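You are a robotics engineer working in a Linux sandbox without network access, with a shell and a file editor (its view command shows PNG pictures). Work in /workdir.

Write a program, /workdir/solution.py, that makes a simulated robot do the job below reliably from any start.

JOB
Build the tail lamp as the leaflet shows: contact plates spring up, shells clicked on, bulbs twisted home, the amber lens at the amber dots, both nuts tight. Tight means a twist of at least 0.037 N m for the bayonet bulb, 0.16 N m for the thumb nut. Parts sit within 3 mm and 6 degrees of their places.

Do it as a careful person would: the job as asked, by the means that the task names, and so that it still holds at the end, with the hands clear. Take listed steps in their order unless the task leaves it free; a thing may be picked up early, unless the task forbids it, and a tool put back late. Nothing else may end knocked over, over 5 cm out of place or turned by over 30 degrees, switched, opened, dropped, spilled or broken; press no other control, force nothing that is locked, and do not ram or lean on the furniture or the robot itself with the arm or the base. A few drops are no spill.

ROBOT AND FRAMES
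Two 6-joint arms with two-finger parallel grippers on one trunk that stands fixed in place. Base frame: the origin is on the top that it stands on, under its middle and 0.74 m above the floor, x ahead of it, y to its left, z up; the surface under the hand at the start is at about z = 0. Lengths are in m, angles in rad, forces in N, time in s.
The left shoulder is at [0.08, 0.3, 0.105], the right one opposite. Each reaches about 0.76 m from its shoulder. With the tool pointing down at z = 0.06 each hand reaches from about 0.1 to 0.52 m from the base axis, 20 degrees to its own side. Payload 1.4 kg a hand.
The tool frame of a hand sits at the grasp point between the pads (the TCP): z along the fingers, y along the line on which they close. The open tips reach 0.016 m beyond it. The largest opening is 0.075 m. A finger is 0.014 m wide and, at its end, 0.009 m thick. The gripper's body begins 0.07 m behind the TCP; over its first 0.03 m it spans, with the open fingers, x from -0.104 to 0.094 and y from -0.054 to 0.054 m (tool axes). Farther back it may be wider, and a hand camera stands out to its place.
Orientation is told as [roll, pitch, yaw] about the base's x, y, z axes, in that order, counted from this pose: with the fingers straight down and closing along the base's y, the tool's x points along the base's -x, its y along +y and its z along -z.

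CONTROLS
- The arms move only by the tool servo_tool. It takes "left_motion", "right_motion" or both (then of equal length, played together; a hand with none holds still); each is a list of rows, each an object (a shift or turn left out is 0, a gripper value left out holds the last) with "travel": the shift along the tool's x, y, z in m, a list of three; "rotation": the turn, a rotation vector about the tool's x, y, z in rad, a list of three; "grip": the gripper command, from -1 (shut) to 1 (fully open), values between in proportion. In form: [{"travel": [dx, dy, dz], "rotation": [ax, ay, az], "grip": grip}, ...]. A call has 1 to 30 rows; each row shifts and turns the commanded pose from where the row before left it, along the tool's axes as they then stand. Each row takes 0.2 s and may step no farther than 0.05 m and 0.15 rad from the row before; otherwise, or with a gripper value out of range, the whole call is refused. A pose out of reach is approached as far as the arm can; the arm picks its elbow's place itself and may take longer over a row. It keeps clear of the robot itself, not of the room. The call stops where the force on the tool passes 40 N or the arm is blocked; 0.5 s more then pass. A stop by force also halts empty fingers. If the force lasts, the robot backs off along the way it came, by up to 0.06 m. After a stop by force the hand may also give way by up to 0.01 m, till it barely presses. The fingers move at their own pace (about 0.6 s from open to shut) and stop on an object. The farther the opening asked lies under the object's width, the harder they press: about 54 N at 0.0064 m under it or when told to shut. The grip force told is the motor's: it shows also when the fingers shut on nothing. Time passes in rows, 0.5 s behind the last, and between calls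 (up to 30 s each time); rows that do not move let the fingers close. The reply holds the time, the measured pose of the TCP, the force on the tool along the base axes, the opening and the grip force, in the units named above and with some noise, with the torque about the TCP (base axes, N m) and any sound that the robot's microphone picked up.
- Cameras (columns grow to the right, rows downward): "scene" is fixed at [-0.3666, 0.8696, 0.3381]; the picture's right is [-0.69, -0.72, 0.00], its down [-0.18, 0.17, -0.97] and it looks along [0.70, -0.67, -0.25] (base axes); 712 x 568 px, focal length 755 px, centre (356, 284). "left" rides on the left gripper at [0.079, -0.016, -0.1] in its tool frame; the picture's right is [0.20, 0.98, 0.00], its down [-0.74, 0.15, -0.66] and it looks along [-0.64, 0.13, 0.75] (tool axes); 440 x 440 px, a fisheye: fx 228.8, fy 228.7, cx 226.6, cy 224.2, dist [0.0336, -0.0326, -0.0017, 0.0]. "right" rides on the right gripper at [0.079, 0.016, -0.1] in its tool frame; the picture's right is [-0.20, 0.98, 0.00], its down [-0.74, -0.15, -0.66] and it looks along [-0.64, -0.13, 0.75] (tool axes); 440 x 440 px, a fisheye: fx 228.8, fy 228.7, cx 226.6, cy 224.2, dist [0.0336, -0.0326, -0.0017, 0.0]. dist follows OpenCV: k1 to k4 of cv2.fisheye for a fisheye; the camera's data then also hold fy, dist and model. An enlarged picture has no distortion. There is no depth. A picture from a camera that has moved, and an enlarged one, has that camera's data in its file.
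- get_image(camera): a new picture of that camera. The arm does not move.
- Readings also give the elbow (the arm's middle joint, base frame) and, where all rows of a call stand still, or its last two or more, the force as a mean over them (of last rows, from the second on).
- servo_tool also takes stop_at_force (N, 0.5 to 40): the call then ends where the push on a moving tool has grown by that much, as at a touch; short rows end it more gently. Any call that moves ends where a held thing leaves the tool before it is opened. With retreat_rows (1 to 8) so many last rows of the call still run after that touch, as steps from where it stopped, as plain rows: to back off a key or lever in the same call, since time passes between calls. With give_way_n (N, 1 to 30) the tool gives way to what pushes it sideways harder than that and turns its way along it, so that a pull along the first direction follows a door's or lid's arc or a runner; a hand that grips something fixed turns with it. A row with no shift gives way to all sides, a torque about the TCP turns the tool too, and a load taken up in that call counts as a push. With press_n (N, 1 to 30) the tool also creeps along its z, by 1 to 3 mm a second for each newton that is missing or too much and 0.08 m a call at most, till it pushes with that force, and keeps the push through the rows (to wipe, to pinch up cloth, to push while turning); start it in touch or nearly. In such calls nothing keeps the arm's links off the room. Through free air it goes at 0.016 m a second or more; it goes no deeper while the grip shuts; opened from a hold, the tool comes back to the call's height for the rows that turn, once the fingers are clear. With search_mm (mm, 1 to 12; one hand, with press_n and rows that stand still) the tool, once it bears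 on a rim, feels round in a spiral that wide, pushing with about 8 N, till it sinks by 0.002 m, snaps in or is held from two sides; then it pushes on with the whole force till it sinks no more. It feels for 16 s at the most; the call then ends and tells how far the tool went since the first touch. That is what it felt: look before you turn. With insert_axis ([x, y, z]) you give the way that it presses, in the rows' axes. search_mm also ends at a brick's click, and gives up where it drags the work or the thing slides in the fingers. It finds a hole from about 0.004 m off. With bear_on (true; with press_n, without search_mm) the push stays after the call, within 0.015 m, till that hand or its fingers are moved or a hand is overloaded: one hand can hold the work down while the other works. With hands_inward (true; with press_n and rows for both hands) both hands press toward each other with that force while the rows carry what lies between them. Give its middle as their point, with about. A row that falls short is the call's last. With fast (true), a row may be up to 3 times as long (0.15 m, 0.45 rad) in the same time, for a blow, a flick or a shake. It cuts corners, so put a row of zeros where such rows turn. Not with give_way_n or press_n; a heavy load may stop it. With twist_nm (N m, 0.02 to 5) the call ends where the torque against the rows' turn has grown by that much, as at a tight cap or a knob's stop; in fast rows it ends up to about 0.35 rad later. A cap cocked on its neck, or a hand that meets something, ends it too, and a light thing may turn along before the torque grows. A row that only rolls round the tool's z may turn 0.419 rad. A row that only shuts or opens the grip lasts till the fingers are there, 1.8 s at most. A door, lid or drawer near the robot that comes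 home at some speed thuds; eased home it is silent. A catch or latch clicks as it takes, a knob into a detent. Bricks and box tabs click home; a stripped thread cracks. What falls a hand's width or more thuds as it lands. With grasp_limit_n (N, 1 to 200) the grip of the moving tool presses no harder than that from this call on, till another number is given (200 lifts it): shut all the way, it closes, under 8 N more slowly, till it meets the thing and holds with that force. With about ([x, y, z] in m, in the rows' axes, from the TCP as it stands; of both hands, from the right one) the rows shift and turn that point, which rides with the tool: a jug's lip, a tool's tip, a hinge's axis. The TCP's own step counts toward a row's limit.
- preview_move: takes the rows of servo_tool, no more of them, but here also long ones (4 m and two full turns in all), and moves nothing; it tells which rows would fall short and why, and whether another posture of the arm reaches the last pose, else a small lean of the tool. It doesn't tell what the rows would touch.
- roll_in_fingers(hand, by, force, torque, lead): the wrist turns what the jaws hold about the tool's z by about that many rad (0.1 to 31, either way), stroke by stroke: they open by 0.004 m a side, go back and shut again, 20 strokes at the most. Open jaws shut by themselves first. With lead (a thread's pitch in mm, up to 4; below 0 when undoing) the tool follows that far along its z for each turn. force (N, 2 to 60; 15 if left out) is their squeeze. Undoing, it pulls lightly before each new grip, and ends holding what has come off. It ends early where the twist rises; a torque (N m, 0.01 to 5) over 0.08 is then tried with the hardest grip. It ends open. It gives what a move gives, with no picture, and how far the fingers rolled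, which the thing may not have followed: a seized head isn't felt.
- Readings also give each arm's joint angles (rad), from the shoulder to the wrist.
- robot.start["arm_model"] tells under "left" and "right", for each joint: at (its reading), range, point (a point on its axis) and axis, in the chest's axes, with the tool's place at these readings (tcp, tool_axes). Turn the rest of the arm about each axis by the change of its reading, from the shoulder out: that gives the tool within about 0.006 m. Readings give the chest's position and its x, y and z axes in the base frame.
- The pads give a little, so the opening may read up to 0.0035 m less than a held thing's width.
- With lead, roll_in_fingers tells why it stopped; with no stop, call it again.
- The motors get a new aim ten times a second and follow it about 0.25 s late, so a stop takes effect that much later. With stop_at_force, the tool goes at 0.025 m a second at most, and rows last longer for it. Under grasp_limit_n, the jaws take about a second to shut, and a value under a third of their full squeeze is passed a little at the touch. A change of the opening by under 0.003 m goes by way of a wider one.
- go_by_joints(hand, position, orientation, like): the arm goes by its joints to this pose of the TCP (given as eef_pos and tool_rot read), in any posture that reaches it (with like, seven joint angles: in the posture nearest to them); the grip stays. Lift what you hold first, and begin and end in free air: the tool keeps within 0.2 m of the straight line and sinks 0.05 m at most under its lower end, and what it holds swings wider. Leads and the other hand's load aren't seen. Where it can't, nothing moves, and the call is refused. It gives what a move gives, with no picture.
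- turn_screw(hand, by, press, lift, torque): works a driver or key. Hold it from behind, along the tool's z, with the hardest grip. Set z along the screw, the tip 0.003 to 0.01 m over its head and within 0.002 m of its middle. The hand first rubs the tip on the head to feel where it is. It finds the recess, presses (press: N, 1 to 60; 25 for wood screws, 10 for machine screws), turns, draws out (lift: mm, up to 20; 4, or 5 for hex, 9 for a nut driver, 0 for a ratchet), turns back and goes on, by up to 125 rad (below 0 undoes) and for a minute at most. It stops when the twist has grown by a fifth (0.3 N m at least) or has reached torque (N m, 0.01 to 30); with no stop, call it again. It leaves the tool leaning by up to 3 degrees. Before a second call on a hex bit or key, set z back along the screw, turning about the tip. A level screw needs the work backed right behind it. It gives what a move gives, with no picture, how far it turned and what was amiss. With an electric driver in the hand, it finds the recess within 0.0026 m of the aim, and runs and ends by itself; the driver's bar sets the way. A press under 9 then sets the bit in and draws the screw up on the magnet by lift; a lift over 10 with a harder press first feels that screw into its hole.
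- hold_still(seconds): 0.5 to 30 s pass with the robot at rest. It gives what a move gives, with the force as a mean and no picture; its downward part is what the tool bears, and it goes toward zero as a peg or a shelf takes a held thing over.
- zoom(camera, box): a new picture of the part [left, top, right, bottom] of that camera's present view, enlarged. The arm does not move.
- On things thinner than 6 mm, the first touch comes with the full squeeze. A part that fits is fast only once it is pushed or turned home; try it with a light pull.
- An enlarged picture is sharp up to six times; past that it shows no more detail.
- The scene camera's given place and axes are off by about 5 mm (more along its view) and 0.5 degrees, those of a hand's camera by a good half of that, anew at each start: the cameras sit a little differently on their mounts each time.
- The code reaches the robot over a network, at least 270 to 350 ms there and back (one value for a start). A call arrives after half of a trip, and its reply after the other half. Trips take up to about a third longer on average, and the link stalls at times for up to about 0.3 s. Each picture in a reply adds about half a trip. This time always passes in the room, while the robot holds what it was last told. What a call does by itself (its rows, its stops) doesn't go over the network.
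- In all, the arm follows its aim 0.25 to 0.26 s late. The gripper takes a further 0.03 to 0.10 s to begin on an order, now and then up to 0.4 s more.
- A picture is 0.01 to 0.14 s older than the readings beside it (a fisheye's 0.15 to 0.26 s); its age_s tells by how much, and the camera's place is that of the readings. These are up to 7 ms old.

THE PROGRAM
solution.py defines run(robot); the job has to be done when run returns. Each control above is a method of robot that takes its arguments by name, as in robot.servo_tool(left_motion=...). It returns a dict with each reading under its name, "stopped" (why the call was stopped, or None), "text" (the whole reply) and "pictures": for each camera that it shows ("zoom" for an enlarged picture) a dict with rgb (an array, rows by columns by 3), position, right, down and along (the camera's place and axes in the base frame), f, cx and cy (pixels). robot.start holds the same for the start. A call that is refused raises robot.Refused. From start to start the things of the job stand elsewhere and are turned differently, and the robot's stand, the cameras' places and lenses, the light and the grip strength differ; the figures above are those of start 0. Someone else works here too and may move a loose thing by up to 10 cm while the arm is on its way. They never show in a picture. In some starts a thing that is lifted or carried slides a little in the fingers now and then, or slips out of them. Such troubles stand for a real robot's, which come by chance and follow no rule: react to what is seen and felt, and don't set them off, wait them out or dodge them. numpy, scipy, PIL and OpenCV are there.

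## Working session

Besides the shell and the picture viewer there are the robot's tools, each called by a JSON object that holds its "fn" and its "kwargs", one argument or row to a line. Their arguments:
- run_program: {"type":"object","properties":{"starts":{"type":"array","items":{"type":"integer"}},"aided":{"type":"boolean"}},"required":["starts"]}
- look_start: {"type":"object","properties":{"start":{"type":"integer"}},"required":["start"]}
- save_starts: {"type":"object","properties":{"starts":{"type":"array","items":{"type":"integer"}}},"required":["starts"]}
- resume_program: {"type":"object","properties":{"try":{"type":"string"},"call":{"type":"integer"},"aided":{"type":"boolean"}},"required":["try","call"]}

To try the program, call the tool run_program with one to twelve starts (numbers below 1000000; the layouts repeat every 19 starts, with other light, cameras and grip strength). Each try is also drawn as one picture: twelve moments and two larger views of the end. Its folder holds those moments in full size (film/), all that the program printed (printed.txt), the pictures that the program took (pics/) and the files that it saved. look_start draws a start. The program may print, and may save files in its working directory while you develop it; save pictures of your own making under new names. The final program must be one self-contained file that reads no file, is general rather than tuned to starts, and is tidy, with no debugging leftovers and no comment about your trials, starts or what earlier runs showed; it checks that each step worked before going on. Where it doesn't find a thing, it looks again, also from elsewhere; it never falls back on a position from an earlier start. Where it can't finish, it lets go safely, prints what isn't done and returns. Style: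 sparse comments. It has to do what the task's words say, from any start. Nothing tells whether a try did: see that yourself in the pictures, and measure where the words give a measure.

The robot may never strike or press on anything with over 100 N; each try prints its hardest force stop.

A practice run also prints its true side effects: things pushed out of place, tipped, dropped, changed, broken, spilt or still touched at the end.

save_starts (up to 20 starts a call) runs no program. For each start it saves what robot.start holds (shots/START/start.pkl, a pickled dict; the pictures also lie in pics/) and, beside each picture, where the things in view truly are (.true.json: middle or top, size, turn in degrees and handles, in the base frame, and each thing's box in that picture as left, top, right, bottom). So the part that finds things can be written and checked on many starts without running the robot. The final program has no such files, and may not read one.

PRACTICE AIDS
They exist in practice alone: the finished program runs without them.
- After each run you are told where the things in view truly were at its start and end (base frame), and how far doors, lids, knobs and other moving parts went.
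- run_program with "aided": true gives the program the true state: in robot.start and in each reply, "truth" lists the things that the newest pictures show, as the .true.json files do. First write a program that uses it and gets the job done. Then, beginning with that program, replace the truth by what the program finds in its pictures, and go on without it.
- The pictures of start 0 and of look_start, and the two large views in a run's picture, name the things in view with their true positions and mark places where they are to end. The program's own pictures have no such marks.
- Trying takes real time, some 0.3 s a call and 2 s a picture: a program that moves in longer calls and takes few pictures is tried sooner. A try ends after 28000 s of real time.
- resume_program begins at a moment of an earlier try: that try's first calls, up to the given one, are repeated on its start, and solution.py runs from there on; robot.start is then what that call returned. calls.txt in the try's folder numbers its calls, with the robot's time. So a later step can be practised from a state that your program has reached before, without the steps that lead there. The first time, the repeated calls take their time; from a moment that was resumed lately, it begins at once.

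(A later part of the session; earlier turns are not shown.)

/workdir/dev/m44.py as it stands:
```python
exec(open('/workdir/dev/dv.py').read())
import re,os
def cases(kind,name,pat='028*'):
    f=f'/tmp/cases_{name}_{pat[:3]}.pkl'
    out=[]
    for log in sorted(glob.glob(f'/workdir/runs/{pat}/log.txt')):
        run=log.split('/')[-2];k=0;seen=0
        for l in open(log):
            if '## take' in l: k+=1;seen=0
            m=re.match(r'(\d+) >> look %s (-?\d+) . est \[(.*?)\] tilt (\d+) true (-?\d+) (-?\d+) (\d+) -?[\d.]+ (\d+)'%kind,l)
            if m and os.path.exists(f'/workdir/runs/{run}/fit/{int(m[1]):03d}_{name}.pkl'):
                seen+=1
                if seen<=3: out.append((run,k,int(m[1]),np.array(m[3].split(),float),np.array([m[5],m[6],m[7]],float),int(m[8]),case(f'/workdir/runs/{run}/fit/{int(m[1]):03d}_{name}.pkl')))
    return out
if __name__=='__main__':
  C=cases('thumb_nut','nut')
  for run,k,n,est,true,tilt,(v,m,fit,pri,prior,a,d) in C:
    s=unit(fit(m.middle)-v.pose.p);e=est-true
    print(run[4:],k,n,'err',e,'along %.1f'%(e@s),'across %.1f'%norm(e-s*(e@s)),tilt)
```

```bash
cd /workdir; cat src/m_fit.py; cat dev/rec.py; cat dev/x28.py; cat lg.sh ev.sh
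```

```text
# ---------------------------------------------------------------- fitting a part into the lamp

class Fitter:
    """Sets the part in a hand into its place at y along the lamp."""
    SEARCHES = (3, 4, 5)

    def __init__(self, move, y):
        self.move, self.arm, self.cell, self.y = move, move.arm, move.arm.cell, y
        self.thing, self.kind, self.fitting = self.arm.held, self.arm.held.kind, self.arm.held.kind.fitting
        self.spin = Pose(self.cell.belief.lamp().R.T @ move.goal.R)

    def place(self, height, state=None):
        return self.cell.belief.lamp(state) @ Pose(p=[0, self.y * MM, height])

    def tool(self, height, turn=0.0):
        """The tool's pose with the part's foot at a height over its place, turned clockwise."""
        return self.place(height) @ self.spin @ Pose(rot(-EZ * turn)) @ self.arm.grasp.inv

    @property
    def held(self):
        return self.arm.tool @ self.arm.grasp

    @property
    def height(self):
        return self.held.p[2]

    def heard(self, sound):
        return self.cell.sounds[-1:] == [sound]

    def close_view(self, view):
        return self.arm.zoom(self.held(np.vstack(self.thing.model.solids())), 9 * MM)

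    def look(self):
        """Measures the lamp and the held part."""
        view = self.arm.look()
        self.arm.sight_lamp(view)
        if not sight_held(self.arm, self.close_view(view), known=True):
            raise Failed(f"the {self.kind.name} is not to be seen in the hand")

    def approach(self, aside=0.0):
        arm, halts = self.arm, self.fitting.halts
        arm.travel(above(arm, self.tool(halts[0] - 0.01).shifted(-EX * aside), halts[0]))
        self.look()
        if halts[0] > self.fitting.rim + 0.025:
            arm.line(above(arm, self.tool(halts[0] - 4 * MM), 0))
        for height in halts[1:]:
            arm.line(self.tool(height), step=3 * MM)
            self.look()

    def line_up(self):
        """To just over the rim, straight up first if the part is below it."""
        arm, over = self.arm, self.tool(self.fitting.rim + 7 * MM)
        risen = Pose(over.R, flat(arm.tool.p) + EZ * over.p[2])
        arm.line(*[risen] * int(arm.tool.p[2] < over.p[2] - 4 * MM), over, step=4 * MM)
        self.look()
        arm.settle(self.tool(self.fitting.rim + 2.5 * MM))
        self.cell.sounds.clear()

    def press(self):
        self.arm.press(self.fitting.push, self.fitting.rim - self.fitting.bears + 4 * MM)

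    def enter(self, radius):
        """Presses the part down and feels round if it is stuck; tells whether it is in."""
        self.press()
        if self.height > self.fitting.inside:
            self.arm.seek(8, radius)
            sight_held(self.arm)
            return self.height < self.fitting.inside + 0.5 * MM
        return True

    def fasten(self):
        return True

    def sits_well(self):
        """Looks at a part that has been let go; only one that is plainly seen amiss is not believed to be in."""
        seat = self.thing.pose
        self.arm.sight_lamp()
        if not sight_thing(self.arm, self.thing, 5 * MM, askew=True):
            return True
        error = self.thing.pose.minus(seat)
        return norm(error[:2]) < 3.5 * MM and error[2] < 4.5 * MM and norm(error[3:5]) < 4 * DEG

    def run(self):
        self.approach()
        for radius in self.SEARCHES:
            self.line_up()
            if self.enter(radius):
                break
        else:
            raise Failed(f"the {self.kind.name} does not go into its place")
        self.thing.pose = self.place(self.fitting.rest) @ self.spin
        try:
            self.thing.firm = self.fasten()
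        finally:
            let_go(self.arm, self.thing)
        if self.sits_well():
            self.thing.seat, self.thing.pose = self.y, self.place(self.fitting.rest) @ self.spin


class ShellFitter(Fitter):
    """A shell is on once it has clicked."""
    SEARCHES = (4, 6, 6, 6)

    def enter(self, radius):
        self.press()
        if not self.heard("snap"):
            self.arm.seek(self.fitting.push, radius)
        if not self.heard("snap") and self.height < self.fitting.inside:
            self.arm.press(22)
        return self.heard("snap")

    def sits_well(self):
        return self.heard("snap")


class BezelFitter(Fitter):
    """The bezel fits closely round the lenses and tips in the fingers where it catches, so it is pressed lightly."""
    SEARCHES = (5, 6, 7)

    def close_view(self, view):
        return view

    def approach(self, aside=0.09):
        super().approach(aside)

    def enter(self, radius):
        arm, fitting, sway = self.arm, self.fitting, 0.0
        for _ in range(10):
            before = self.height
            arm.press(fitting.push, 0.012, sway)
            self.look()
            tilt = angle(self.held.z, EZ)
            if self.height < fitting.inside and tilt < 1.5 * DEG:
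                return True
            if tilt > 5 * DEG:
                return False
            sway = radius * MM * (before - self.height < 8 * MM or tilt > 1.5 * DEG)
            if not sway:
                arm.line(self.tool(self.height), free=False)
        return False


class TwistFitter(Fitter):
    """Turns a part home once it is in. Its mark is what it goes on, at a height, with the kind of part round that."""
    MARK = None

    def close_view(self, view):
        arm, (mark, height, kind) = self.arm, self.MARK
        view = arm.zoom(np.vstack([self.held(np.vstack(self.thing.model.solids())),
                                   self.place(height)(np.vstack(mark.solids()))]), 5 * MM)
        under = min((thing for thing in self.cell.things if thing.kind is kind and thing.seat is not None),
                    key=lambda thing: abs(thing.seat - self.y), default=None)
        arm.calibrate(arm.unblocked(view, under), mark, lambda state: self.place(height, state), 20)
        return view

    def turn(self, level, start, end, sink=0.0, **options):
        """Turns the hand about the part, sinking on the way; tells at which angle a twist stopped it, if one did."""
        angles = np.linspace(start, end, int(abs(end - start) / 0.135) + 2)
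        tools = [self.tool(height, turn) for height, turn in zip(np.linspace(level, level - sink, len(angles)), angles)]
        if self.arm.trace(tools[1:], **options):
            return angles[np.argmax([np.trace(tool.R @ self.arm.tool.R.T) for tool in tools])]
        return None

    def fasten(self):
        """Turns stroke by stroke till a fresh grip meets the twist at once, then on till the fingers slip."""
        arm, twist, fitting, grasp = self.arm, self.kind.twist, self.fitting, self.move.grasp
        reach = longest_stroke(arm, self.cell.room(self.thing), self.place(fitting.rest), grasp)[2]
        reach = np.clip(reach, 0.8, twist.least + 50 * DEG)
        first, turned = self.height, 0.0

        def sunk(angle):
            return min(twist.pitch * angle / (2 * np.pi), fitting.bears - fitting.rest)
        for stroke in range(int(twist.most / reach) + 4):
            push = {} if stroke else arm.pushing(fitting.push)
            stop = self.turn(first - sunk(turned), 0, reach, sunk(turned + reach) - sunk(turned) + 0.5 * MM,
                             free=False, twist_nm=twist.torque, **push)
            if stop is not None and stop < 30 * DEG and turned > twist.least:
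                self.turn(self.height, stop, stop + 15 * DEG, free=False)
                return True
            turned += reach if stop is None else stop
            if stroke == 0:
                first = np.clip(self.height + sunk(turned), fitting.bears - 2 * MM, fitting.bears + 1.5 * MM)
            arm.grip(grasp.width + 9 * MM)
            arm.grasp = self.move.hold.inv
            self.turn(first - sunk(turned), reach if stop is None else stop, 0)
            arm.grip(0, grasp_limit_n=self.kind.squeeze)
            if not holds(arm, grasp.width):
                raise Failed(f"the {self.kind.name} has come off")
        return False

    def sits_well(self):
        return True


class BulbFitter(TwistFitter):
    MARK = SHELL, SOCKET.fitting.rest, SOCKET

    def fasten(self):
        """Clicks the shell back on if the twist has freed it."""
        tight = super().fasten()
        for force in (10, 20):
            if self.heard("pop"):
                self.arm.relax()
                self.arm.press(force)
        return tight and not self.heard("pop")


class NutFitter(TwistFitter):
    MARK = STUD, 0.0, FRAME
    SEARCHES = (0, 4, 4, 5)

    def enter(self, radius):
        """A nut is on its stud if it cannot be drawn aside."""
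        arm = self.arm
        self.press()
        if radius:
            arm.seek(8, radius)
            sight_held(arm)
        start = arm.tool
        arm.line(start.shifted(self.place(0).R[:, 1] * np.sign(self.y) * 0.012 + EZ * 0.5 * MM), step=4 * MM, free=False)
        caught = norm(arm.tool.p - start.p) < 7 * MM
        if caught:
            arm.line(start, free=False)
        return caught


FITTERS = {SHELL: ShellFitter, BULB: BulbFitter, BEZEL: BezelFitter, NUT: NutFitter}
# ---- development recorder
import pickle, time, os
from PIL import Image
np.set_printoptions(linewidth=200,suppress=True,precision=1)
LOG=open('log.txt','w');N=[0];CPU=[0];SC=np.array([MM]*3+[DEG]*3)
def P(*a): print(N[0],*a,file=LOG,flush=True)
_call=Cell.call
def _c(self,name,**k):
    CPU[0]=time.process_time()
    try: r=_call(self,name,**k)
    except Failed as e: P('REFUSED',name,e);raise
    N[0]+=1
    if name not in('get_image','zoom'):
        h=k.get('hand') or ('left' if 'left_motion' in k else 'right');a=self.arms[HANDS.index(h)]
        extra=[l for l in r['text'].split('\n') if l and not l.startswith(('left_','right_','t:','chest','left joint','right joint'))]
        opt={x:y for x,y in k.items() if not x.endswith('motion') and x not in('hand','insert_axis')};extra=[l for l in extra if not l.startswith(('stopped','stops so far'))]
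        a.torque=np.array(r.get(h+'_ft_torque',[0,0,0]))
        if name=='go_by_joints': P('  sync',h[0],a.tool.p*1000,r['stopped'] or '',extra or '')
        elif name!='preview_move': P(' ',h[0],len(k.get(h+'_motion',[])),'t%.0f'%r['t'],a.tool.p*1000,'F',np.round(r[h+'_wrist_force']).astype(int),'Tz%.2f'%a.torque[2],'w%.1f'%(a.opening*1000),opt or '',r['stopped'] or '',extra or '')
    elif 'heard' in r['text']: P('  pic',[l for l in r['text'].split('\n') if 'heard' in l])
    return r
Cell.call=_c
def _draw(v,model,pose,text):
    k=440/v.size.max();im=cv2.resize((255*(v.rgb/255)**.7*(1-.3*v.hidden[...,None])).astype('uint8'),None,fx=k,fy=k)
    for u in in_picture(v,model,pose)[1]: cv2.circle(im,tuple(np.round(((u+.5)*k-.5)*16).astype(int).tolist()),8,(255,0,255),-1,cv2.LINE_AA,4)
    cv2.putText(im,text,(3,14),0,.45,(255,255,0),1,cv2.LINE_AA);return im
_locate=locate
def locate(view,model,pose,prior,across,deep=0.,turn=0.):
    f=_locate(view,model,pose,prior,across,deep,turn);name={id(SHELL):'shell',id(LENS):'lens',id(BULB):'bulb',id(NUT):'nut',id(STUD):'stud'}.get(id(model),type(model).__name__)
    P('   fit',name,'%.2f'%f.share,f.count,f.pose.p*1000,'d',f.pose.minus(pose)/SC)
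    os.makedirs('fit',exist_ok=True);Image.fromarray(_draw(view,model,f.pose,'%d %s %.2f'%(N[0],name,f.share))).save('fit/%03d_%s.jpg'%(N[0],name),quality=88)
    pickle.dump((view.pose.R,view.pose.p,f.pose.R,f.pose.p,pose.R,pose.p,np.packbits(view.hidden),prior,across,deep),open('fit/%03d_%s.pkl'%(N[0],name),'wb'))
    return f
NAMED={'bulb contact plate':CONTACT,'socket shell':SOCKET,'bayonet bulb':LIGHT,'amber lens':AMBER,'red lens':RED,'white lens':WHITE,'bezel':FRAME,'thumb nut':THUMB}
def checkpoint(cell,name):
    b=cell.belief;T=lambda p:p and (p.R,p.p)
    d=dict(n=N[0],x=b.x,P=b.P,start=cell.start0,things=[(t.kind.name,T(t.pose),t.seat,t.sure,t.votes,t.tried) for t in cell.things],fix=cell.fixtures,bare=cell.bare,
           arms=[(T(a.aim),T(a.read),a.q,a.opening,a.held and cell.things.index(a.held),T(a.grasp),a.table,a.parked) for a in cell.arms])
    pickle.dump(d,open('ck_%s.pkl'%name,'wb'));P('== checkpoint',name,'cpu %.0f'%CPU[0])
def restore(robot,path):
    d=pickle.load(open('/workdir/runs/'+path,'rb'))
    class R: start=d['start']
    cell=Cell(R);cell.robot=robot;cell.start0=d['start'];cell.belief.x,cell.belief.P=d['x'],d['P'];N[0]=d['n'];cell.fixtures,cell.bare=d['fix'],d['bare'];K={k.name:k for k in KINDS}
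    for n,p,*s in d['things']: t=Thing(K[n],Pose(*p));t.seat,t.sure,t.votes,t.tried=s;cell.things.append(t)
    for a,(aim,read,q,o,h,g,a.table,a.parked) in zip(cell.arms,d['arms']):
        a.aim,a.read,a.q,a.opening=Pose(*aim),Pose(*read),q,o;a.held=None if h is None else cell.things[h];a.grasp=g and Pose(*g)
    return cell
def wrap(owner,name,before=None,after=None):
    d=owner if isinstance(owner,dict) else None;f=d[name] if d else getattr(owner,name)
    def g(*a,**k):
        if before: before(*a,**k)
        try: r=f(*a,**k)
        except Failed as e:
            if not hasattr(e,'told'): e.told=1;P('FAILED in',name,e)
            raise
        if after: after(r,*a,**k)
        return r
    if d: d[name]=g
    else: setattr(owner,name,g)
TRUE={}
def _truth(r,cell,*a,**k):
    tr=r.get('truth') or []
    if isinstance(tr,dict): tr=tr['things']
    if a[0] in('get_image','zoom'):
        TRUE['all']=tr
        for t in tr:
            if 'back' in t['name']: TRUE['back']=np.array(t['centre'])*[1,1,0]
wrap(Cell,'call',after=_truth)
def T(f,tag,new=False):
    arm=f.arm
    if new and TRUE.get('all'): arm.cell.call('get_image',camera=arm.hand)
    s=TRUE.get('back',arm.cell.belief.lamp().p)+[0,f.y*MM,0];pose=arm.tool@arm.grasp;est=arm.belief.lamp().inv(pose.p)-[0,f.y*MM,0]
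    tr=[(*np.round((np.array(t['centre'])-s)*1000).astype(int).tolist()[:2],round(t['foot_top_z'][0]*1000),t['yaw'],t['tilt']) for t in TRUE.get('all',[]) if norm((np.array(t['centre'])-s)[:2])<.025 and NAMED.get(t['name']) is f.kind]
    P('>>',tag,f.kind.name.replace(' ','_'),f.y,arm.hand[0],'est',est*1000,'tilt %.0f'%(angle(pose.z,EZ)/DEG),'true',*(tr[0] if tr else ''),*([(int(round((t['centre'][0]-s[0])*1000)),int(round((t['centre'][1]-s[1])*1000)),round(t['foot_top_z'][0]*1000),t['tilt']) for t in TRUE.get('all',[]) if 'lens' in t['name']] if f.kind is FRAME else []))
def _turn(r,f,h,a,b,*x,**k):
    arm=f.arm
    if b>a:
        P('>> stroke %.0f'%(b/DEG),'stop',None if r is None else round(r/DEG),'Tz %.2f'%arm.torque[2],'off',(arm.tool(arm.grasp.p)-f.place(h).p)*1000)
        f.n=getattr(f,'n',0)+1
        if r is not None or f.n%4==1: T(f,'turned',True)
G=globals()
wrap(Cell,'__init__',after=lambda r,c,robot:setattr(c,'start0',{k:v for k,v in robot.start.items() if k!='truth'}))
wrap(Fitter,'look',after=lambda r,f:T(f,'look'));wrap(TwistFitter,'turn',after=_turn);wrap(Fitter,'sits_well',after=lambda r,f:P('>> sits',r,f.thing.pose.minus(f.place(f.fitting.rest)@f.spin)/SC))
for _c_ in (Fitter,ShellFitter,BezelFitter,NutFitter): wrap(_c_,'enter',after=lambda r,f,*a:T(f,'entered' if r else 'STUCK',True))
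wrap(Fitter,'press',after=lambda r,f:T(f,'pressed',True));wrap(TwistFitter,'fasten',after=lambda r,f:P('>> tight',r))
wrap(Fitter,'run',after=lambda r,f:(T(f,'LEFT',True),checkpoint(f.cell,'%s%d'%(f.kind.name.split()[-1],f.y))))
wrap(G,'take',lambda c,t,m:P('## take',t.kind.name,t.middle*1000,'tilt %.0f'%(angle(t.pose.z,EZ)/DEG),m.arm.hand,'cost %.1f lean %.0f'%(m.cost,angle(m.hold.z,-EZ)/DEG),'final' if m.final else ('to',m.goal.p*1000,int(angle(m.goal.z,EZ)/DEG))))
wrap(G,'examine',lambda c,t:P('## examine',t.kind.name,t.middle*1000,'%.2f'%t.votes));wrap(G,'recognise',after=lambda r,*a:P('   recognised',r[0] and r[0].name,'%.2f'%r[1].share,r[0] and (r[1].pose.p*1000,int(angle(r[1].pose.z,EZ)/DEG))))
wrap(G,'survey',lambda *a,**k:P('## survey'),lambda r,c,**k:(P([(t.kind.name.split()[-1],round(float(t.votes),2),*np.int32(t.middle/MM)[:2].tolist()) for t in c.things]),checkpoint(c,'survey')))
for _n in('advance','put_down'): wrap(G,_n)
wrap(Arm,'travel')
wrap(G,'recover',lambda *a:P('## recover'))
wrap(Arm,'settle',after=lambda r,a,g,*x,**k:P('   settled',a.tool.minus(g)/SC,'lead',a.lead/SC))
def which(robot):
    if not os.path.exists('/tmp/cams.pkl'): return -1
    return int(np.argmin(norm(pickle.load(open('/tmp/cams.pkl','rb'))-robot.start['pictures']['scene']['position'])))
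def capped(cell,kind,most=5,calls=900):
    n=0
    while empty_places(cell,kind):
        n+=1
        if n>most*len(kind.places)+5 or N[0]>calls: P('STOPPED budget',kind.name);return False
        thing,y=choose(cell,kind)
        try:
            if thing is None: survey(cell)
            elif not thing.sure: examine(cell,thing)
            else: advance(cell,thing,y)
        except Failed:
            if thing is not None: thing.setbacks+=1
    return True
def begin(robot):
    global ST
    cell=Cell(robot);ST=which(robot);P('start',ST)
    for arm in cell.arms: arm.sight_fingers(arm.view(robot.start["pictures"][arm.hand]))
    survey(cell,first=True);return cell
_enter=BezelFitter.enter
def enter(f,radius):
    r=_enter(f,radius)
    while r and getattr(f,'trial',0)<2 and N[0]<300:
        f.trial=getattr(f,'trial',0)+1;f.line_up();a=ST+2.2*f.trial
        d=np.array([np.cos(a),np.sin(a),0])*1.5*MM;P('>> trial offset',d*1000)
        f.arm.line(f.tool(f.fitting.rim+2.5*MM).shifted(d),free=False);r=_enter(f,radius)
    return r
BezelFitter.enter=enter
def run(robot):
    cell=begin(robot);amp={0:3.5,1:5.5,2:8}[[0,1,2,5,7,8,9,11,13,15,16,17].index(ST)%3];BezelFitter.SEARCHES=(amp,amp,amp+1);P('>> amp',amp)
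    for kind in KINDS[3:]: capped(cell,kind,3,520)
#!/bin/sh
# lg.sh RUN FROM TO
awk -v a=${2:-0} -v b=${3:-99999} '$1>=a && $1<=b' runs/$1/log.txt | sed -e "s/, 'insert_axis.*]}/}/" -e "s/np.float[0-9]*//g; s/array//g; s/[(),']//g" -e 's/  */ /g' -e 's/\.0 / /g; s/\[ /[/g; s/servo //; s/\. / /g; s/\[stops so far.*//' | cut -c1-${W:-170}
#!/bin/sh
# ev.sh RUN FROM TO : events only
W=${W:-170} ./lg.sh $1 $2 $3 | grep -E '>>|##|FAILED|STOPPED|recognised|heard|Error' | grep -vE "${X:->> look|>> LEFT}" | sed -e 's/toolx \[[^]]*\]//'
```

```bash
cd /workdir; cat dev/m41.py | head -30; python3 dev/m41.py 028 2>&1 | cut -c1-420 | head -60
```

```text
import re,sys,glob
for st in (0,1,2,5,7,8,9,11,13,15,16,17):
    L=open(f'/workdir/runs/028_start{st}/log.txt').read().split('\n');out=[];press=0
    for l in L:
        if '## take bezel' in l: out.append('\n T(%s)'%re.search(r'lean (\d+)',l)[1])
        if 'trial offset' in l: out.append('\n   off')
        if 'settled' in l: press=0;settled=1;out.append('|') if out and 'nut' not in ''.join(out) else 0
        if 'press_n' in l: press+=1
        m=re.search(r'>> look bezel 0 . est \[(.*?)\] tilt (\d+) true (-?\d+) (-?\d+) (\d+) -?[\d.]+ (\d+)',l)
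        if m and 0<press<=3: out.append(' %s/%s(%.0f/%s)'%(m[5],m[6],float(m[1].split()[2]),m[2]))
        if '>> entered bezel' in l: out.append(' IN')
        if '## take thumb' in l: break
    print(st,''.join(out))
0 
 T(30) 67/1(68/1) 60/1(60/1)| 31/1(30/0) 32/1(31/0) 31/1(31/1)| 46/1(46/0) 31/1(30/1) 32/2(31/0)| 31/1(30/0) 30/1(31/0) 31/1(30/1)
 T(30)| 30/1(29/0) 29/1(28/0) 28/1(29/1)| 43/3(50/2) 23/3(29/2) 24/3(29/2)| 29/1(29/0) 29/1(29/0) 28/1(29/1)
 T(30)| 53/1(53/1) 52/2(53/1) 52/2(53/1)| 30/1(30/0) 30/1(30/0) 30/1(29/0)| 30/1(30/0) 31/0(31/1) 30/1(30/1)
1 
 T(30) 62/2(67/1) 55/1(62/1)| 54/0(57/1) 53/1(58/0) 53/1(57/0)| 54/1(56/1) 50/1(56/1) 52/1(56/0)| 53/1(57/1) 53/1(57/1) 54/0(56/0)
 T(30)| 48/2(53/2) 26/1(28/1) 27/1(28/1)| 29/0(30/1) 28/0(28/0) 28/0(27/0)
 T(30)
 T(30)
2 
 T(20) 68/1(70/0) 60/1(61/1)| 27/1(29/1) 29/1(28/1) 29/1(28/1)| 28/1(28/1) 28/1(27/1) 28/1(28/1)| 30/1(29/0) 29/1(28/0) 27/1(28/2)
 T(20)| 26/1(26/0) 25/1(26/1) 25/1(26/1) IN
5 
 T(30) 69/1(69/0) 58/1(58/0)| 29/1(28/0) 30/1(28/0) 29/1(28/0)| 30/1(29/0) 31/1(30/0) 30/1(30/1)| 28/1(29/0) 28/1(29/0) 28/1(28/0)
 T(30)| 23/1(26/1) 23/2(26/1) 23/1(24/0) IN 56/1(59/0)|
   off 29/1(29/1) 29/1(28/1) 29/2(29/1)| 23/1(26/1) 24/1(26/1) 23/1(24/0) IN
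7 
 T(10) 71/1(71/0) 60/1(60/0)| 41/1(41/0) 29/1(28/1) 24/1(24/0) IN 60/1(61/0)|
   off 53/1(54/0) 52/1(54/1) 52/1(54/1) IN|
   off 53/1(53/0) 51/1(53/1) 50/1(53/1)| 54/1(54/0) 52/1(54/0) 51/1(53/1)| 54/0(53/0) 52/1(53/0) 48/2(52/2)
 T(10)| 53/0(53/1) 38/0(38/0) 27/0(27/0) IN
8 
 T(10) 70/0(72/0) 55/1(59/0)| 44/3(53/2) 22/8(44/7) 53/1(58/1)| 40/4(51/3) 22/8(42/8) 59/1(61/1)| 52/1(54/1) 25/1(28/0) 23/2(28/0)
 T(10)| 38/4(50/4) 23/2(27/5) 23/2(27/1)| 36/2(42/1) 35/1(39/0) 27/1(30/2)| 39/0(39/0) 27/0(27/0) 27/0(27/0)
 T(10)| 33/1(33/0) 25/1(26/1) 25/2(26/1)| 33/1(40/1) 24/1(33/2) 24/1(33/3)| 43/3(50/3) 22/4(31/3) 26/1(27/3) IN
9 
 T(10) 68/1(70/0) 57/0(59/0)| 33/0(34/0) 26/1(27/1) 26/0(27/0)| 35/0(36/0) 27/0(27/0) 27/0(28/0)| 38/0(38/0) 27/1(27/1) 27/0(27/0)
 T(10)| 34/0(34/0) 24/1(26/0) 24/1(26/0) IN
11 
 T(20) 65/0(70/0) 56/1(61/0)| 49/1(56/1) 34/2(43/2) 23/2(32/1)| 46/2(55/2) 28/2(38/2) 23/2(32/1)| 36/0(41/0) 29/0(33/0) 28/0(32/0)
 T(20)| 40/4(55/4) 23/3(37/3) 23/1(31/1)| 34/1(40/0) 24/2(30/1) 24/2(30/0)| 33/2(40/1) 24/1(30/0) 24/2(30/0)
 T(20)| 46/2(56/2) 28/6(48/6) 54/0(60/0)| 33/1(38/0) 28/1(33/0) 29/1(33/1)| 44/2(55/2) 28/2(34/3) 23/2(28/3)
13 
 T(20) 67/1(68/1) 59/0(59/0)| 37/0(37/1) 25/1(27/1) 25/1(27/0) IN|
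   off 54/0(54/0) 44/1(46/1) 24/1(24/0) IN 61/1(62/1)|
   off 40/1(40/0) 25/0(26/0) IN
15 
 T(30) 71/0(72/0) 54/1(58/1)| 45/3(52/2) 35/5(48/4) 23/4(32/4)| 31/1(30/0) 30/1(31/0) 30/1(31/1)| 31/1(31/0) 31/1(31/1) 29/1(30/1)
 T(30)| 29/0(29/0) 28/1(28/1) 27/1(28/1)| 27/1(28/1) 28/1(28/0) 28/0(28/0)| 30/1(32/1) 31/1(32/0) 28/1(28/0)
 T(30)| 29/1(28/0) 29/1(28/0) 29/1(28/1)| 23/2(26/1) 23/2(26/1) 23/2(27/2) IN
16 
 T(43) 68/1(70/1) 59/0(60/0)| 51/1(52/1) 37/5(48/5) 61/0(62/0)| 50/1(52/1) 28/5(40/5) 59/0(59/0)| 49/1(52/2) 33/2(38/2) 23/1(24/1) IN 60/0(59/0)|
   off 33/0(33/0) 24/0(23/0) IN 61/1(61/0)|
   off 33/1(33/1) 24/0(23/1) IN
17 
 T(30) 64/1(66/1) 62/1(63/1)| 55/0(54/1) 31/0(30/1) 31/1(30/0)| 32/0(29/1) 31/1(30/1) 30/1(29/1)| 37/1(36/1) 31/1(29/0) 31/0(28/1)
 T(30)| 23/0(23/0) IN 60/0(60/1)|
   off 23/1(24/0) IN 63/1(62/1)|
   off 23/1(23/0) IN
```

```bash
cd /workdir; cat dev/m46.py; cat dev/m49.py; cat dev/off.py; ls runs | tail -14
```

```text
__name__='x';exec(open('/workdir/dev/m44.py').read())
class Knurled(Round):
    def edges(self, eye):
        edges = super().edges(eye)
        out = unit(flat(edges.points))
        beat = 24 * np.arctan2(out[:, 1], out[:, 0]) + self.phase
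        rim = (norm(edges.points[:, :2]) > self.radius-.01*MM) * (np.cross(out, edges.tangents)[:, 2])
        height = np.abs(rim) * np.arcsin(np.sin(beat)) * 2 / np.pi * self.rough0
        slope = rim * np.sign(np.cos(beat)) * 48 / np.pi * self.rough0 / self.radius
        return edges._replace(points=edges.points + out * height[:, None], tangents=unit(edges.tangents + out * slope[:, None]))
def make(g,phase):
    r,zl,zt,rb=g['r'],g['zl'],g['zt'],g['rb']
    m=Knurled([(7.7,0),(7.7,zl-.01),(r,zl),(r,zt)],[(rb,0),(7.7,0),(r,zl),(r,zt),(rb,zt)],bore=(rb,0));m.phase=phase;m.rough0=g['a']*MM;return m
if 1:
  C=cases('thumb_nut','nut');g=dict(r=11.4,zl=3.9,zt=15,rb=3.35,a=.25);obs=[]
  for run,k,n,est,true,tilt,(v,m,fit,pri,prior,a,d) in C:
    mean=fit.shifted((true-est)*MM);s=unit(fit(m.middle)-v.pose.p);st=fit.shifted(s*((true-est)@s)*MM);pr=spread(1*MM,2.5*DEG)
    fs=[(fit_edges([v],make(g,ph),st,pr,8,mean),ph) for ph in np.arange(12)*np.pi/6];f,ph=max(fs,key=lambda x:x[0].count)
    obs.append([[v],f.pose,pr,mean,ph])
  g=calib(make,g,obs,['r','zl','zt','rb'],sig=.5,iters=(4,4,3,3,2,2))
  E=[]
  for (run,k,n,est,true,tilt,(v,m,fit,pri,prior,a,d)),o in zip(C,obs):
    fs=[fit_edges([v],make(g,ph),fit,spread(3*MM,2*DEG),8,fit) for ph in np.arange(6)*np.pi/3];f=max(fs,key=lambda x:x.count)
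    s=unit(fit(m.middle)-v.pose.p);e=est-true+(f.pose.p-fit.p)/MM;E.append(e@s)
    print(run[4:],k,n,'%.2f'%f.share,'along %.1f'%(e@s),'across %.1f'%norm(e-s*(e@s)),tilt,'%.1f'%(angle(f.pose.z,EZ)/DEG),end=' | ' if len(E)%2 else '\n')
  print(np.mean(E),np.std(E))
exec(open('/workdir/dev/off.py').read())
for path,hand,y in (('028_start13/ck_nut-125.pkl',1,-125),('028_start5/ck_nut125.pkl',1,-125)):
    c=ck(path);arm=c.arms[hand];th=[t for t in c.things if t.kind is THUMB and t.seat in(y,None)][0];room=c.room(th);seat=c.seat(THUMB,y);g=THUMB.grasps[0]
    tools=seat@turns(48)[::-1]@g.pose;costs=strain(arm,room,tools,opened(g,0),0.016);q=arm.joints(tools.R,tools.p)
    print(np.degrees(arm.link.limits).T);print(np.round(costs,1));print(np.round(np.degrees(q[:,5])));print(np.degrees(q[0]),longest_stroke(arm,room,seat,g)[2]/DEG)
# offline: cell from a checkpoint with a kinematic robot
exec(open('/workdir/dev/dv.py').read())
import os
os.makedirs('/tmp/off',exist_ok=True);os.chdir('/tmp/off')
_r=open('/workdir/dev/rec.py').read();N=[0];SC=np.array([MM]*3+[DEG]*3)
exec(_r[_r.index('def restore'):_r.index('def wrap')])
class Kin:
    class Refused(Exception): pass
    def __init__(s): s.trail=[];s.t=0
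    def servo_tool(s,**k):
        h='left' if 'left_motion' in k else 'right';a=s.cell.arms[HANDS.index(h)];p=s.pose.setdefault(h,a.aim);w=a.opening
        for row in k[h+'_motion']:
            p=p@Pose(rot(row['rotation']),row['travel']);s.trail.append((h,a.link.joints(p.R,p.p)))
            if 'grip' in row: w=(row['grip']+1)/2*.075
        s.pose[h]=p
        return {'t':0,'stopped':None,'text':'',h+'_eef_pos':p.p,h+'_tool_rot':Rotation.from_matrix(p.R@TOOL_DOWN).as_euler('xyz'),h+'_grip_width':w,h+'_wrist_force':[0]*3,h+'_ft_torque':[0]*3}
def ck(path):
    r=Kin();c=restore(r,path);r.cell=c;r.pose={};return c
def pic(run,name):
    m=json.load(open(f'/workdir/runs/{run}/pics/{name}.json'));return m
def put_at_picture(cell,run,name,hand):
    m=pic(run,name);a=cell.arms[HANDS.index(hand)];cam=Pose(np.array([m['right'],m['down'],m['along']]).T,m['position'])
    a.is_at(cam@cell.belief.mounts[hand].inv);a.aim=a.read;return a
def show_room(cell,out='/tmp/a.png',without=None,pts=None,box=(0,.75,-.8,.8)):
    room=cell.room(without);h=np.zeros(Room.SHAPE)
    for k in range(len(room.field)): h[room.field[k]<=0]=k+1
    im=cv2.applyColorMap(np.uint8(np.sqrt(h/30)*255),cv2.COLORMAP_VIRIDIS)[...,::-1].copy();im[cell.bare&(h==0)]=(200,200,200)
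    if pts is not None: im[Room.index(np.array(pts))]=(255,0,0)
    (x0,y0),(x1,y1)=np.int32(Room.cells(np.array([[box[0],box[2]],[box[1],box[3]]])));im=im[y0:y1,x0:x1].transpose(1,0,2)[::-1,::-1]
    Image.fromarray(cv2.resize(im,None,fx=2,fy=2,interpolation=cv2.INTER_NEAREST)).save(out)
NAMED={'bulb contact plate':CONTACT,'socket shell':SOCKET,'bayonet bulb':LIGHT,'amber lens':AMBER,'red lens':RED,'white lens':WHITE,'bezel':FRAME,'thumb nut':THUMB}
def start(st): return pickle.load(open(f'/workdir/shots/{st}/start.pkl','rb'))
def truth(st):
    seen={}
    for f in glob.glob(f'/workdir/shots/{st}/**/*.true.json',recursive=True):
        d=json.load(open(f))
        for t in (d['things'] if isinstance(d,dict) else d): seen[(t['name'],*t.get('centre',t.get('top',())))]=t
    return list(seen.values())
026_start9
027_start3
028_start0
028_start1
028_start11
028_start13
028_start15
028_start16
028_start17
028_start2
028_start5
028_start7
028_start8
028_start9
```

```bash
cd /workdir; python3 dev/m49.py; ./ev.sh 028_start13 0 999 | grep -A60 'take thumb' | cut -c1-130 | head -70
```

```text
[[-143.24  -88.01  -11.77  -74.23  -88.   -118.  ]
 [ 143.24  117.99  161.23  101.77   88.    118.  ]]
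[2.8 inf inf inf inf inf inf inf inf inf 2.8 2.8 2.8 inf inf inf inf inf inf inf inf inf inf inf inf inf inf inf inf inf inf inf inf inf inf inf inf inf inf inf inf inf inf inf inf inf 2.8 2.8]
[ -11.   -5.    2.    8.   15.   22.   28.   35.   42.   48.   55.   62.   69.   76.   84.   91.   99.  106.  114.  122.  130.  139.  147.  156.  164.  173.  182. -170. -161. -152. -144. -135. -127.
 -119. -111. -103.  -95.  -88.  -80.  -73.  -66.  -59.  -52.  -45.  -38.  -31.  -25.  -18.]
[-21.07  21.08  82.91  74.02  -1.47 -11.44] 14.999999999999998
[[-143.24  -87.99  -11.76  -74.24  -88.   -118.  ]
 [ 143.24  118.01  161.24  101.76   88.    118.  ]]
[inf inf 2.3 2.  1.8 1.8 1.8 1.8 2.  3.1 inf inf inf inf inf inf inf inf inf inf inf inf inf inf inf 3.1 2.  inf inf inf inf inf inf inf inf inf inf inf inf inf inf inf inf inf 2.  1.8 1.8 2. ]
[  48.   55.   62.   70.   77.   84.   92.   99.  107.  114.  122.  130.  138.  147.  155.  163.  172.  180. -172. -163. -155. -147. -139. -130. -122. -114. -107.  -99.  -91.  -84.  -76.  -69.  -62.
  -55.  -48.  -41.  -34.  -27.  -20.  -13.   -6.    0.    7.   14.   21.   28.   34.   41.]
[37.95 37.88 57.06 83.83  0.91 48.32] 52.5
226 ## take thumb nut [320.9 -516.2 7.6] tilt 0 right cost 1.1 lean 0 final
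246 >> pressed thumb_nut 125 r est [0.5 -1.2 35.1] tilt 0 true 0 -1 36 8 3
248 >> STUCK thumb_nut 125 r est [1 9.2 36.4] tilt 0 true 1 8 37 8 3
255 >> pressed thumb_nut 125 r est [0 -1.1 34.9] tilt 0 true 0 -1 36 8 4
260 >> STUCK thumb_nut 125 r est [-0.8 8.5 37.6] tilt 3 true -1 6 39 7 1
269 >> pressed thumb_nut 125 r est [0.8 -1.3 34.6] tilt 0 true 0 -3 36 8 4
274 >> STUCK thumb_nut 125 r est [-0.8 9.1 36.7] tilt 5 true -1 7 38 7 1
283 >> pressed thumb_nut 125 r est [-0.4 -0.6 35 ] tilt 0 true -1 -2 36 8 4
288 >> STUCK thumb_nut 125 r est [-0.1 4.7 33.6] tilt 1 true 0 0 35 7 1
288 FAILED in run the thumb nut does not go into its place
288 ## recover
295 ## examine thumb nut [343 -75.1 6.3] 1.00
298 recognised thumb nut 0.87 [344.3 -76.2 -2.4] 0
298 ## take thumb nut [344.3 -76.2 7.6] tilt 0 right cost 1.2 lean 0 final
316 >> pressed thumb_nut 125 r est [0.5 0.6 33.1] tilt 0 true 2 -3 36 13 1
318 >> STUCK thumb_nut 125 r est [0.6 9.4 32.9] tilt 1 true 3 4 36 13 1
327 >> pressed thumb_nut 125 r est [-1 -1.1 33 ] tilt 0 true 0 -5 36 13 2
332 >> STUCK thumb_nut 125 r est [-1.2 8.5 35.6] tilt 3 true -1 5 38 12 1
341 >> pressed thumb_nut 125 r est [0 0.6 34.3] tilt 0 true 0 -3 36 13 3
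346 >> STUCK thumb_nut 125 r est [0.8 10.2 37.2] tilt 4 true 0 7 39 12 1
353 >> pressed thumb_nut 125 r est [-0.8 -0.4 34.5] tilt 0 true 0 -4 36 12 3
358 >> STUCK thumb_nut 125 r est [-3.5 10.1 37.2] tilt 5 true -4 7 38 11 1
358 FAILED in run the thumb nut does not go into its place
358 ## recover
365 ## examine thumb nut [270 -635.7 7.6] 0.71
368 recognised thumb nut 0.87 [273.1 -637.6 -1.7] 0
368 ## take thumb nut [273.1 -637.6 7.6] tilt 0 right cost 1.2 lean 0 final
388 >> pressed thumb_nut 125 r est [0.2 -1.4 32.7] tilt 0 true 1 -5 36 109 2
390 >> STUCK thumb_nut 125 r est [0.2 10.8 33.4] tilt 0 true 1 7 37 109 2
397 >> pressed thumb_nut 125 r est [-0.5 -1.5 33 ] tilt 0 true 0 -5 36 108 2
402 >> STUCK thumb_nut 125 r est [-0.1 7.1 35.6] tilt 4 true 0 3 38 107 1
411 >> pressed thumb_nut 125 r est [-0.7 -1.6 34.2] tilt 0 true -1 -4 36 109 3
416 >> STUCK thumb_nut 125 r est [-2 7.8 35.1] tilt 5 true -3 5 37 108 2
424 >> pressed thumb_nut 125 r est [-0.2 -0.7 34.7] tilt 0 true 0 -3 36 108 3
429 >> STUCK thumb_nut 125 r est [-3.7 10.1 36.8] tilt 5 true -4 7 38 108 1
429 FAILED in run the thumb nut does not go into its place
429 ## recover
436 ## examine thumb nut [330.2 19.7 9 ] 1.00
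439 recognised thumb nut 0.88 [331 20.5 -2.6] 0
439 ## take thumb nut [331 20.5 7.6] tilt 0 right cost 1.6 lean 0 final
458 >> pressed thumb_nut -125 r est [0.5 -1 31 ] tilt 0 true -1 0 34 -22 0
461 >> entered thumb_nut -125 r est [0.5 -1.8 30.8] tilt 0 true -1 0 34 -22 0
463 >> stroke 165 stop None Tz -0.05 off [-1.3 -1.1 -0.6]
464 >> turned thumb_nut -125 r est [-1.3 -1.1 30.1] tilt 7 true 0 0 34 -140 0
468 >> stroke 165 stop None Tz 0.03 off [-2.1 3 -1 ]
472 >> stroke 165 stop None Tz 0.09 off [-1.2 3.3 -1.4]
476 >> stroke 165 stop None Tz 0.04 off [-1.3 2.9 -1.3]
480 >> stroke 165 stop None Tz 0.09 off [-1.2 3.3 -1.6]
481 >> turned thumb_nut -125 r est [-1.2 3.3 28.5] tilt 8 true 0 0 33 143 0
485 >> stroke 165 stop None Tz 0.04 off [-1.5 2.6 -1.6]
489 >> stroke 165 stop None Tz 0.05 off [-1.6 2.6 -0.9]
493 >> stroke 165 stop None Tz 0.07 off [-2.4 2.3 -0.9]
497 >> stroke 165 stop None Tz 0.01 off [-1.6 2.6 -1.1]
498 >> turned thumb_nut -125 r est [-1.6 2.6 27.3] tilt 7 true 0 0 32 61 0
502 >> stroke 165 stop None Tz 0.01 off [-2.6 3.1 -0.5]
506 >> stroke 165 stop None Tz 0.05 off [-1.5 3 -1 ]
510 >> stroke 165 stop None Tz 0.04 off [-1.8 2.5 -0.7]
514 >> stroke 165 stop None Tz 0.06 off [-1.1 3.2 -0.2]
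515 >> turned thumb_nut -125 r est [-1.1 3.2 26.3] tilt 7 true 0 0 30 -33 0
519 >> stroke 165 stop None Tz 0.02 off [-2.6 2.4 0.7]
523 >> stroke 165 stop None Tz 0.07 off [-1.8 3.1 0.5]
527 >> stroke 165 stop None Tz 0.03 off [-0.5 4.5 0.4]
531 >> stroke 165 stop None Tz 0.01 off [-1 4.4 0.8]
532 >> turned thumb_nut -125 r est [-1 4.4 26.8] tilt 6 true -1 0 29 -158 2
536 >> stroke 165 stop None Tz 0.04 off [-1.5 3.6 0.4]
541 >> stroke 165 stop 120 Tz -0.01 off [0.1 -0.1 -0.9]
542 >> turned thumb_nut -125 r est [0.1 -0.1 25.1] tilt 1 true 0 0 28 -34 0
547 >> stroke 165 stop 7 Tz 0.05 off [2.9 -1.5 1.4]
548 >> turned thumb_nut -125 r est [2.9 -1.5 27.4] tilt 1 true 0 0 28 -43 0
549 >> stroke 22 stop None Tz 0.42 off [-0.3 -2.3 0.2]
```

```bash
cd /workdir; cat dev/m44.py; cat dev/dv.py | head -70
```

```text
exec(open('/workdir/dev/dv.py').read())
import re,os
def cases(kind,name,pat='028*'):
    f=f'/tmp/cases_{name}_{pat[:3]}.pkl'
    out=[]
    for log in sorted(glob.glob(f'/workdir/runs/{pat}/log.txt')):
        run=log.split('/')[-2];k=0;seen=0
        for l in open(log):
            if '## take' in l: k+=1;seen=0
            m=re.match(r'(\d+) >> look %s (-?\d+) . est \[(.*?)\] tilt (\d+) true (-?\d+) (-?\d+) (\d+) -?[\d.]+ (\d+)'%kind,l)
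            if m and os.path.exists(f'/workdir/runs/{run}/fit/{int(m[1]):03d}_{name}.pkl'):
                seen+=1
                if seen<=3: out.append((run,k,int(m[1]),np.array(m[3].split(),float),np.array([m[5],m[6],m[7]],float),int(m[8]),case(f'/workdir/runs/{run}/fit/{int(m[1]):03d}_{name}.pkl')))
    return out
if __name__=='__main__':
  C=cases('thumb_nut','nut')
  for run,k,n,est,true,tilt,(v,m,fit,pri,prior,a,d) in C:
    s=unit(fit(m.middle)-v.pose.p);e=est-true
    print(run[4:],k,n,'err',e,'along %.1f'%(e@s),'across %.1f'%norm(e-s*(e@s)),tilt)
import sys,pickle,glob,json
from PIL import Image
for _f in sorted(glob.glob('/workdir/src/[a-y]_*.py')): exec(compile(open(_f).read(),_f,'exec'))
np.set_printoptions(linewidth=200,suppress=True,precision=2)
def rpy(r): return Rotation.from_euler('xyz',r).as_matrix()@TOOL_DOWN
_M={}
def load(run,name):
    if run not in _M: _M[run]=pickle.load(open(f'/workdir/runs/{run}/meta.pkl','rb'))
    m=_M[run][name];v=View(dict(m,rgb=np.array(Image.open(f'/workdir/runs/{run}/{name}.png').convert('RGB'))));v.st=m['st'];return v
def draw(v,items,k=1.5,gamma=.7,crop=None):
    im=cv2.resize((255*(v.rgb/255)**gamma).astype('uint8'),None,fx=k,fy=k,interpolation=cv2.INTER_CUBIC)
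    for it in items:
        U=in_picture(v,*it)[1] if isinstance(it,tuple) else it
        for u in U:
            if np.abs(u).max()<3000: cv2.circle(im,tuple(np.round(((u+.5)*k-.5)*16).astype(int).tolist()),10,(255,0,255),-1,cv2.LINE_AA,4)
    return im
def label(im,t): cv2.putText(im,str(t),(3,14),0,.45,(255,255,0),1,cv2.LINE_AA);return im
def tile(ims,cols,out='/tmp/a.png'):
    h=max(i.shape[0] for i in ims);w=max(i.shape[1] for i in ims);W=np.zeros((h*((len(ims)+cols-1)//cols),w*cols,3),'uint8')
    for j,i in enumerate(ims): W[j//cols*h:j//cols*h+i.shape[0],j%cols*w:j%cols*w+i.shape[1]]=i
    Image.fromarray(W).save(out)
def calib(make,g,obs,free,sig=1.0,iters=(6,5,4,3,3,2,2),report=True):
    """obs: list of [views,pose,prior,mean]; refines model parameters g[free] by scoring edge offsets."""
    g0=dict(g);g=dict(g)
    for L in iters:
        H=np.eye(len(free))/sig**2;b=np.array([(g0[a]-g[a]) for a in free])/sig**2
        for o in obs:
            views,pose,prior,mean=o[:4];mk=lambda g:make(g,*o[4:]);m=mk(g)
            f=fit_edges(views,m,pose,prior,L,mean);o[1]=pose=f.pose;A=np.zeros((6+len(free),)*2);c=np.zeros(6+len(free));A[:6,:6]=prior;c[:6]=-prior@pose.minus(mean)
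            for v in views:
                P,u,n,ch=in_picture(v,m,pose)
                if len(u)<5: continue
                off,s=find_edges(v,m,u,n,ch,L)
                sl=np.column_stack([((v.pixels(P+e*1e-5)-u)*n).sum(1) for e in np.eye(3)])*1e5;J=[sl,np.cross(P-pose.p,sl)]
                for a in free:
                    u2=in_picture(v,mk(dict(g,**{a:g[a]+1e-3})),pose)[1]
                    d=u2[np.argmin(norm(u[:,None]-u2[None]),1)]-u;d[norm(d)>.05]=0
                    J.append((d*n).sum(1)[:,None]*1e3)
                J=np.hstack(J);w=(s>0)/(1+(off/(L/3))**2)**2/1.0
                A+=J.T@(J*w[:,None]);c+=J.T@(w*off)
            S=A[6:,:6]@np.linalg.inv(A[:6,:6]);H+=A[6:,6:]-S@A[:6,6:];b+=c[6:]-S@c[:6];o.append if 0 else None
            o_share=f.share
        for a,x in zip(free,np.linalg.solve(H,b)): g[a]+=x
    if report: print({a:round(float(g[a]),2) for a in g})
    return g
MODELS=dict(shell=SHELL,lens=LENS,bulb=BULB,nut=NUT,stud=STUD,Plate=PLATE,Bezel=BEZEL,Lamp=LAMP)
def pic(run,n):
    calls=[int(l.split()[0]) for l in open(f'/workdir/runs/{run}/calls.txt') if l.split()[-1] in('zoom','get_image')]
    fs=[x for x in sorted(glob.glob(f'/workdir/runs/{run}/pics/*.png'),key=lambda x:int(x.split('/')[-1].split('_')[0]))];f=fs[calls.index(n)-len(calls)]
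    return View(dict(json.load(open(f[:-4]+'.json')),rgb=np.array(Image.open(f).convert('RGB'))))
def case(path):
    run=path.split('/')[-3];n,name=path.split('/')[-1][:-4].split('_');d=pickle.load(open(path,'rb'));v=pic(run,int(n));v.pose=Pose(d[0],d[1])
    v.hidden=np.unpackbits(d[6])[:v.hidden.size].reshape(v.hidden.shape);v.n=int(n)
    return v,MODELS.get(name),Pose(d[2],d[3]),Pose(d[4],d[5]),d[7],d[8],d[9]
SC=np.array([MM]*3+[DEG]*3)
```

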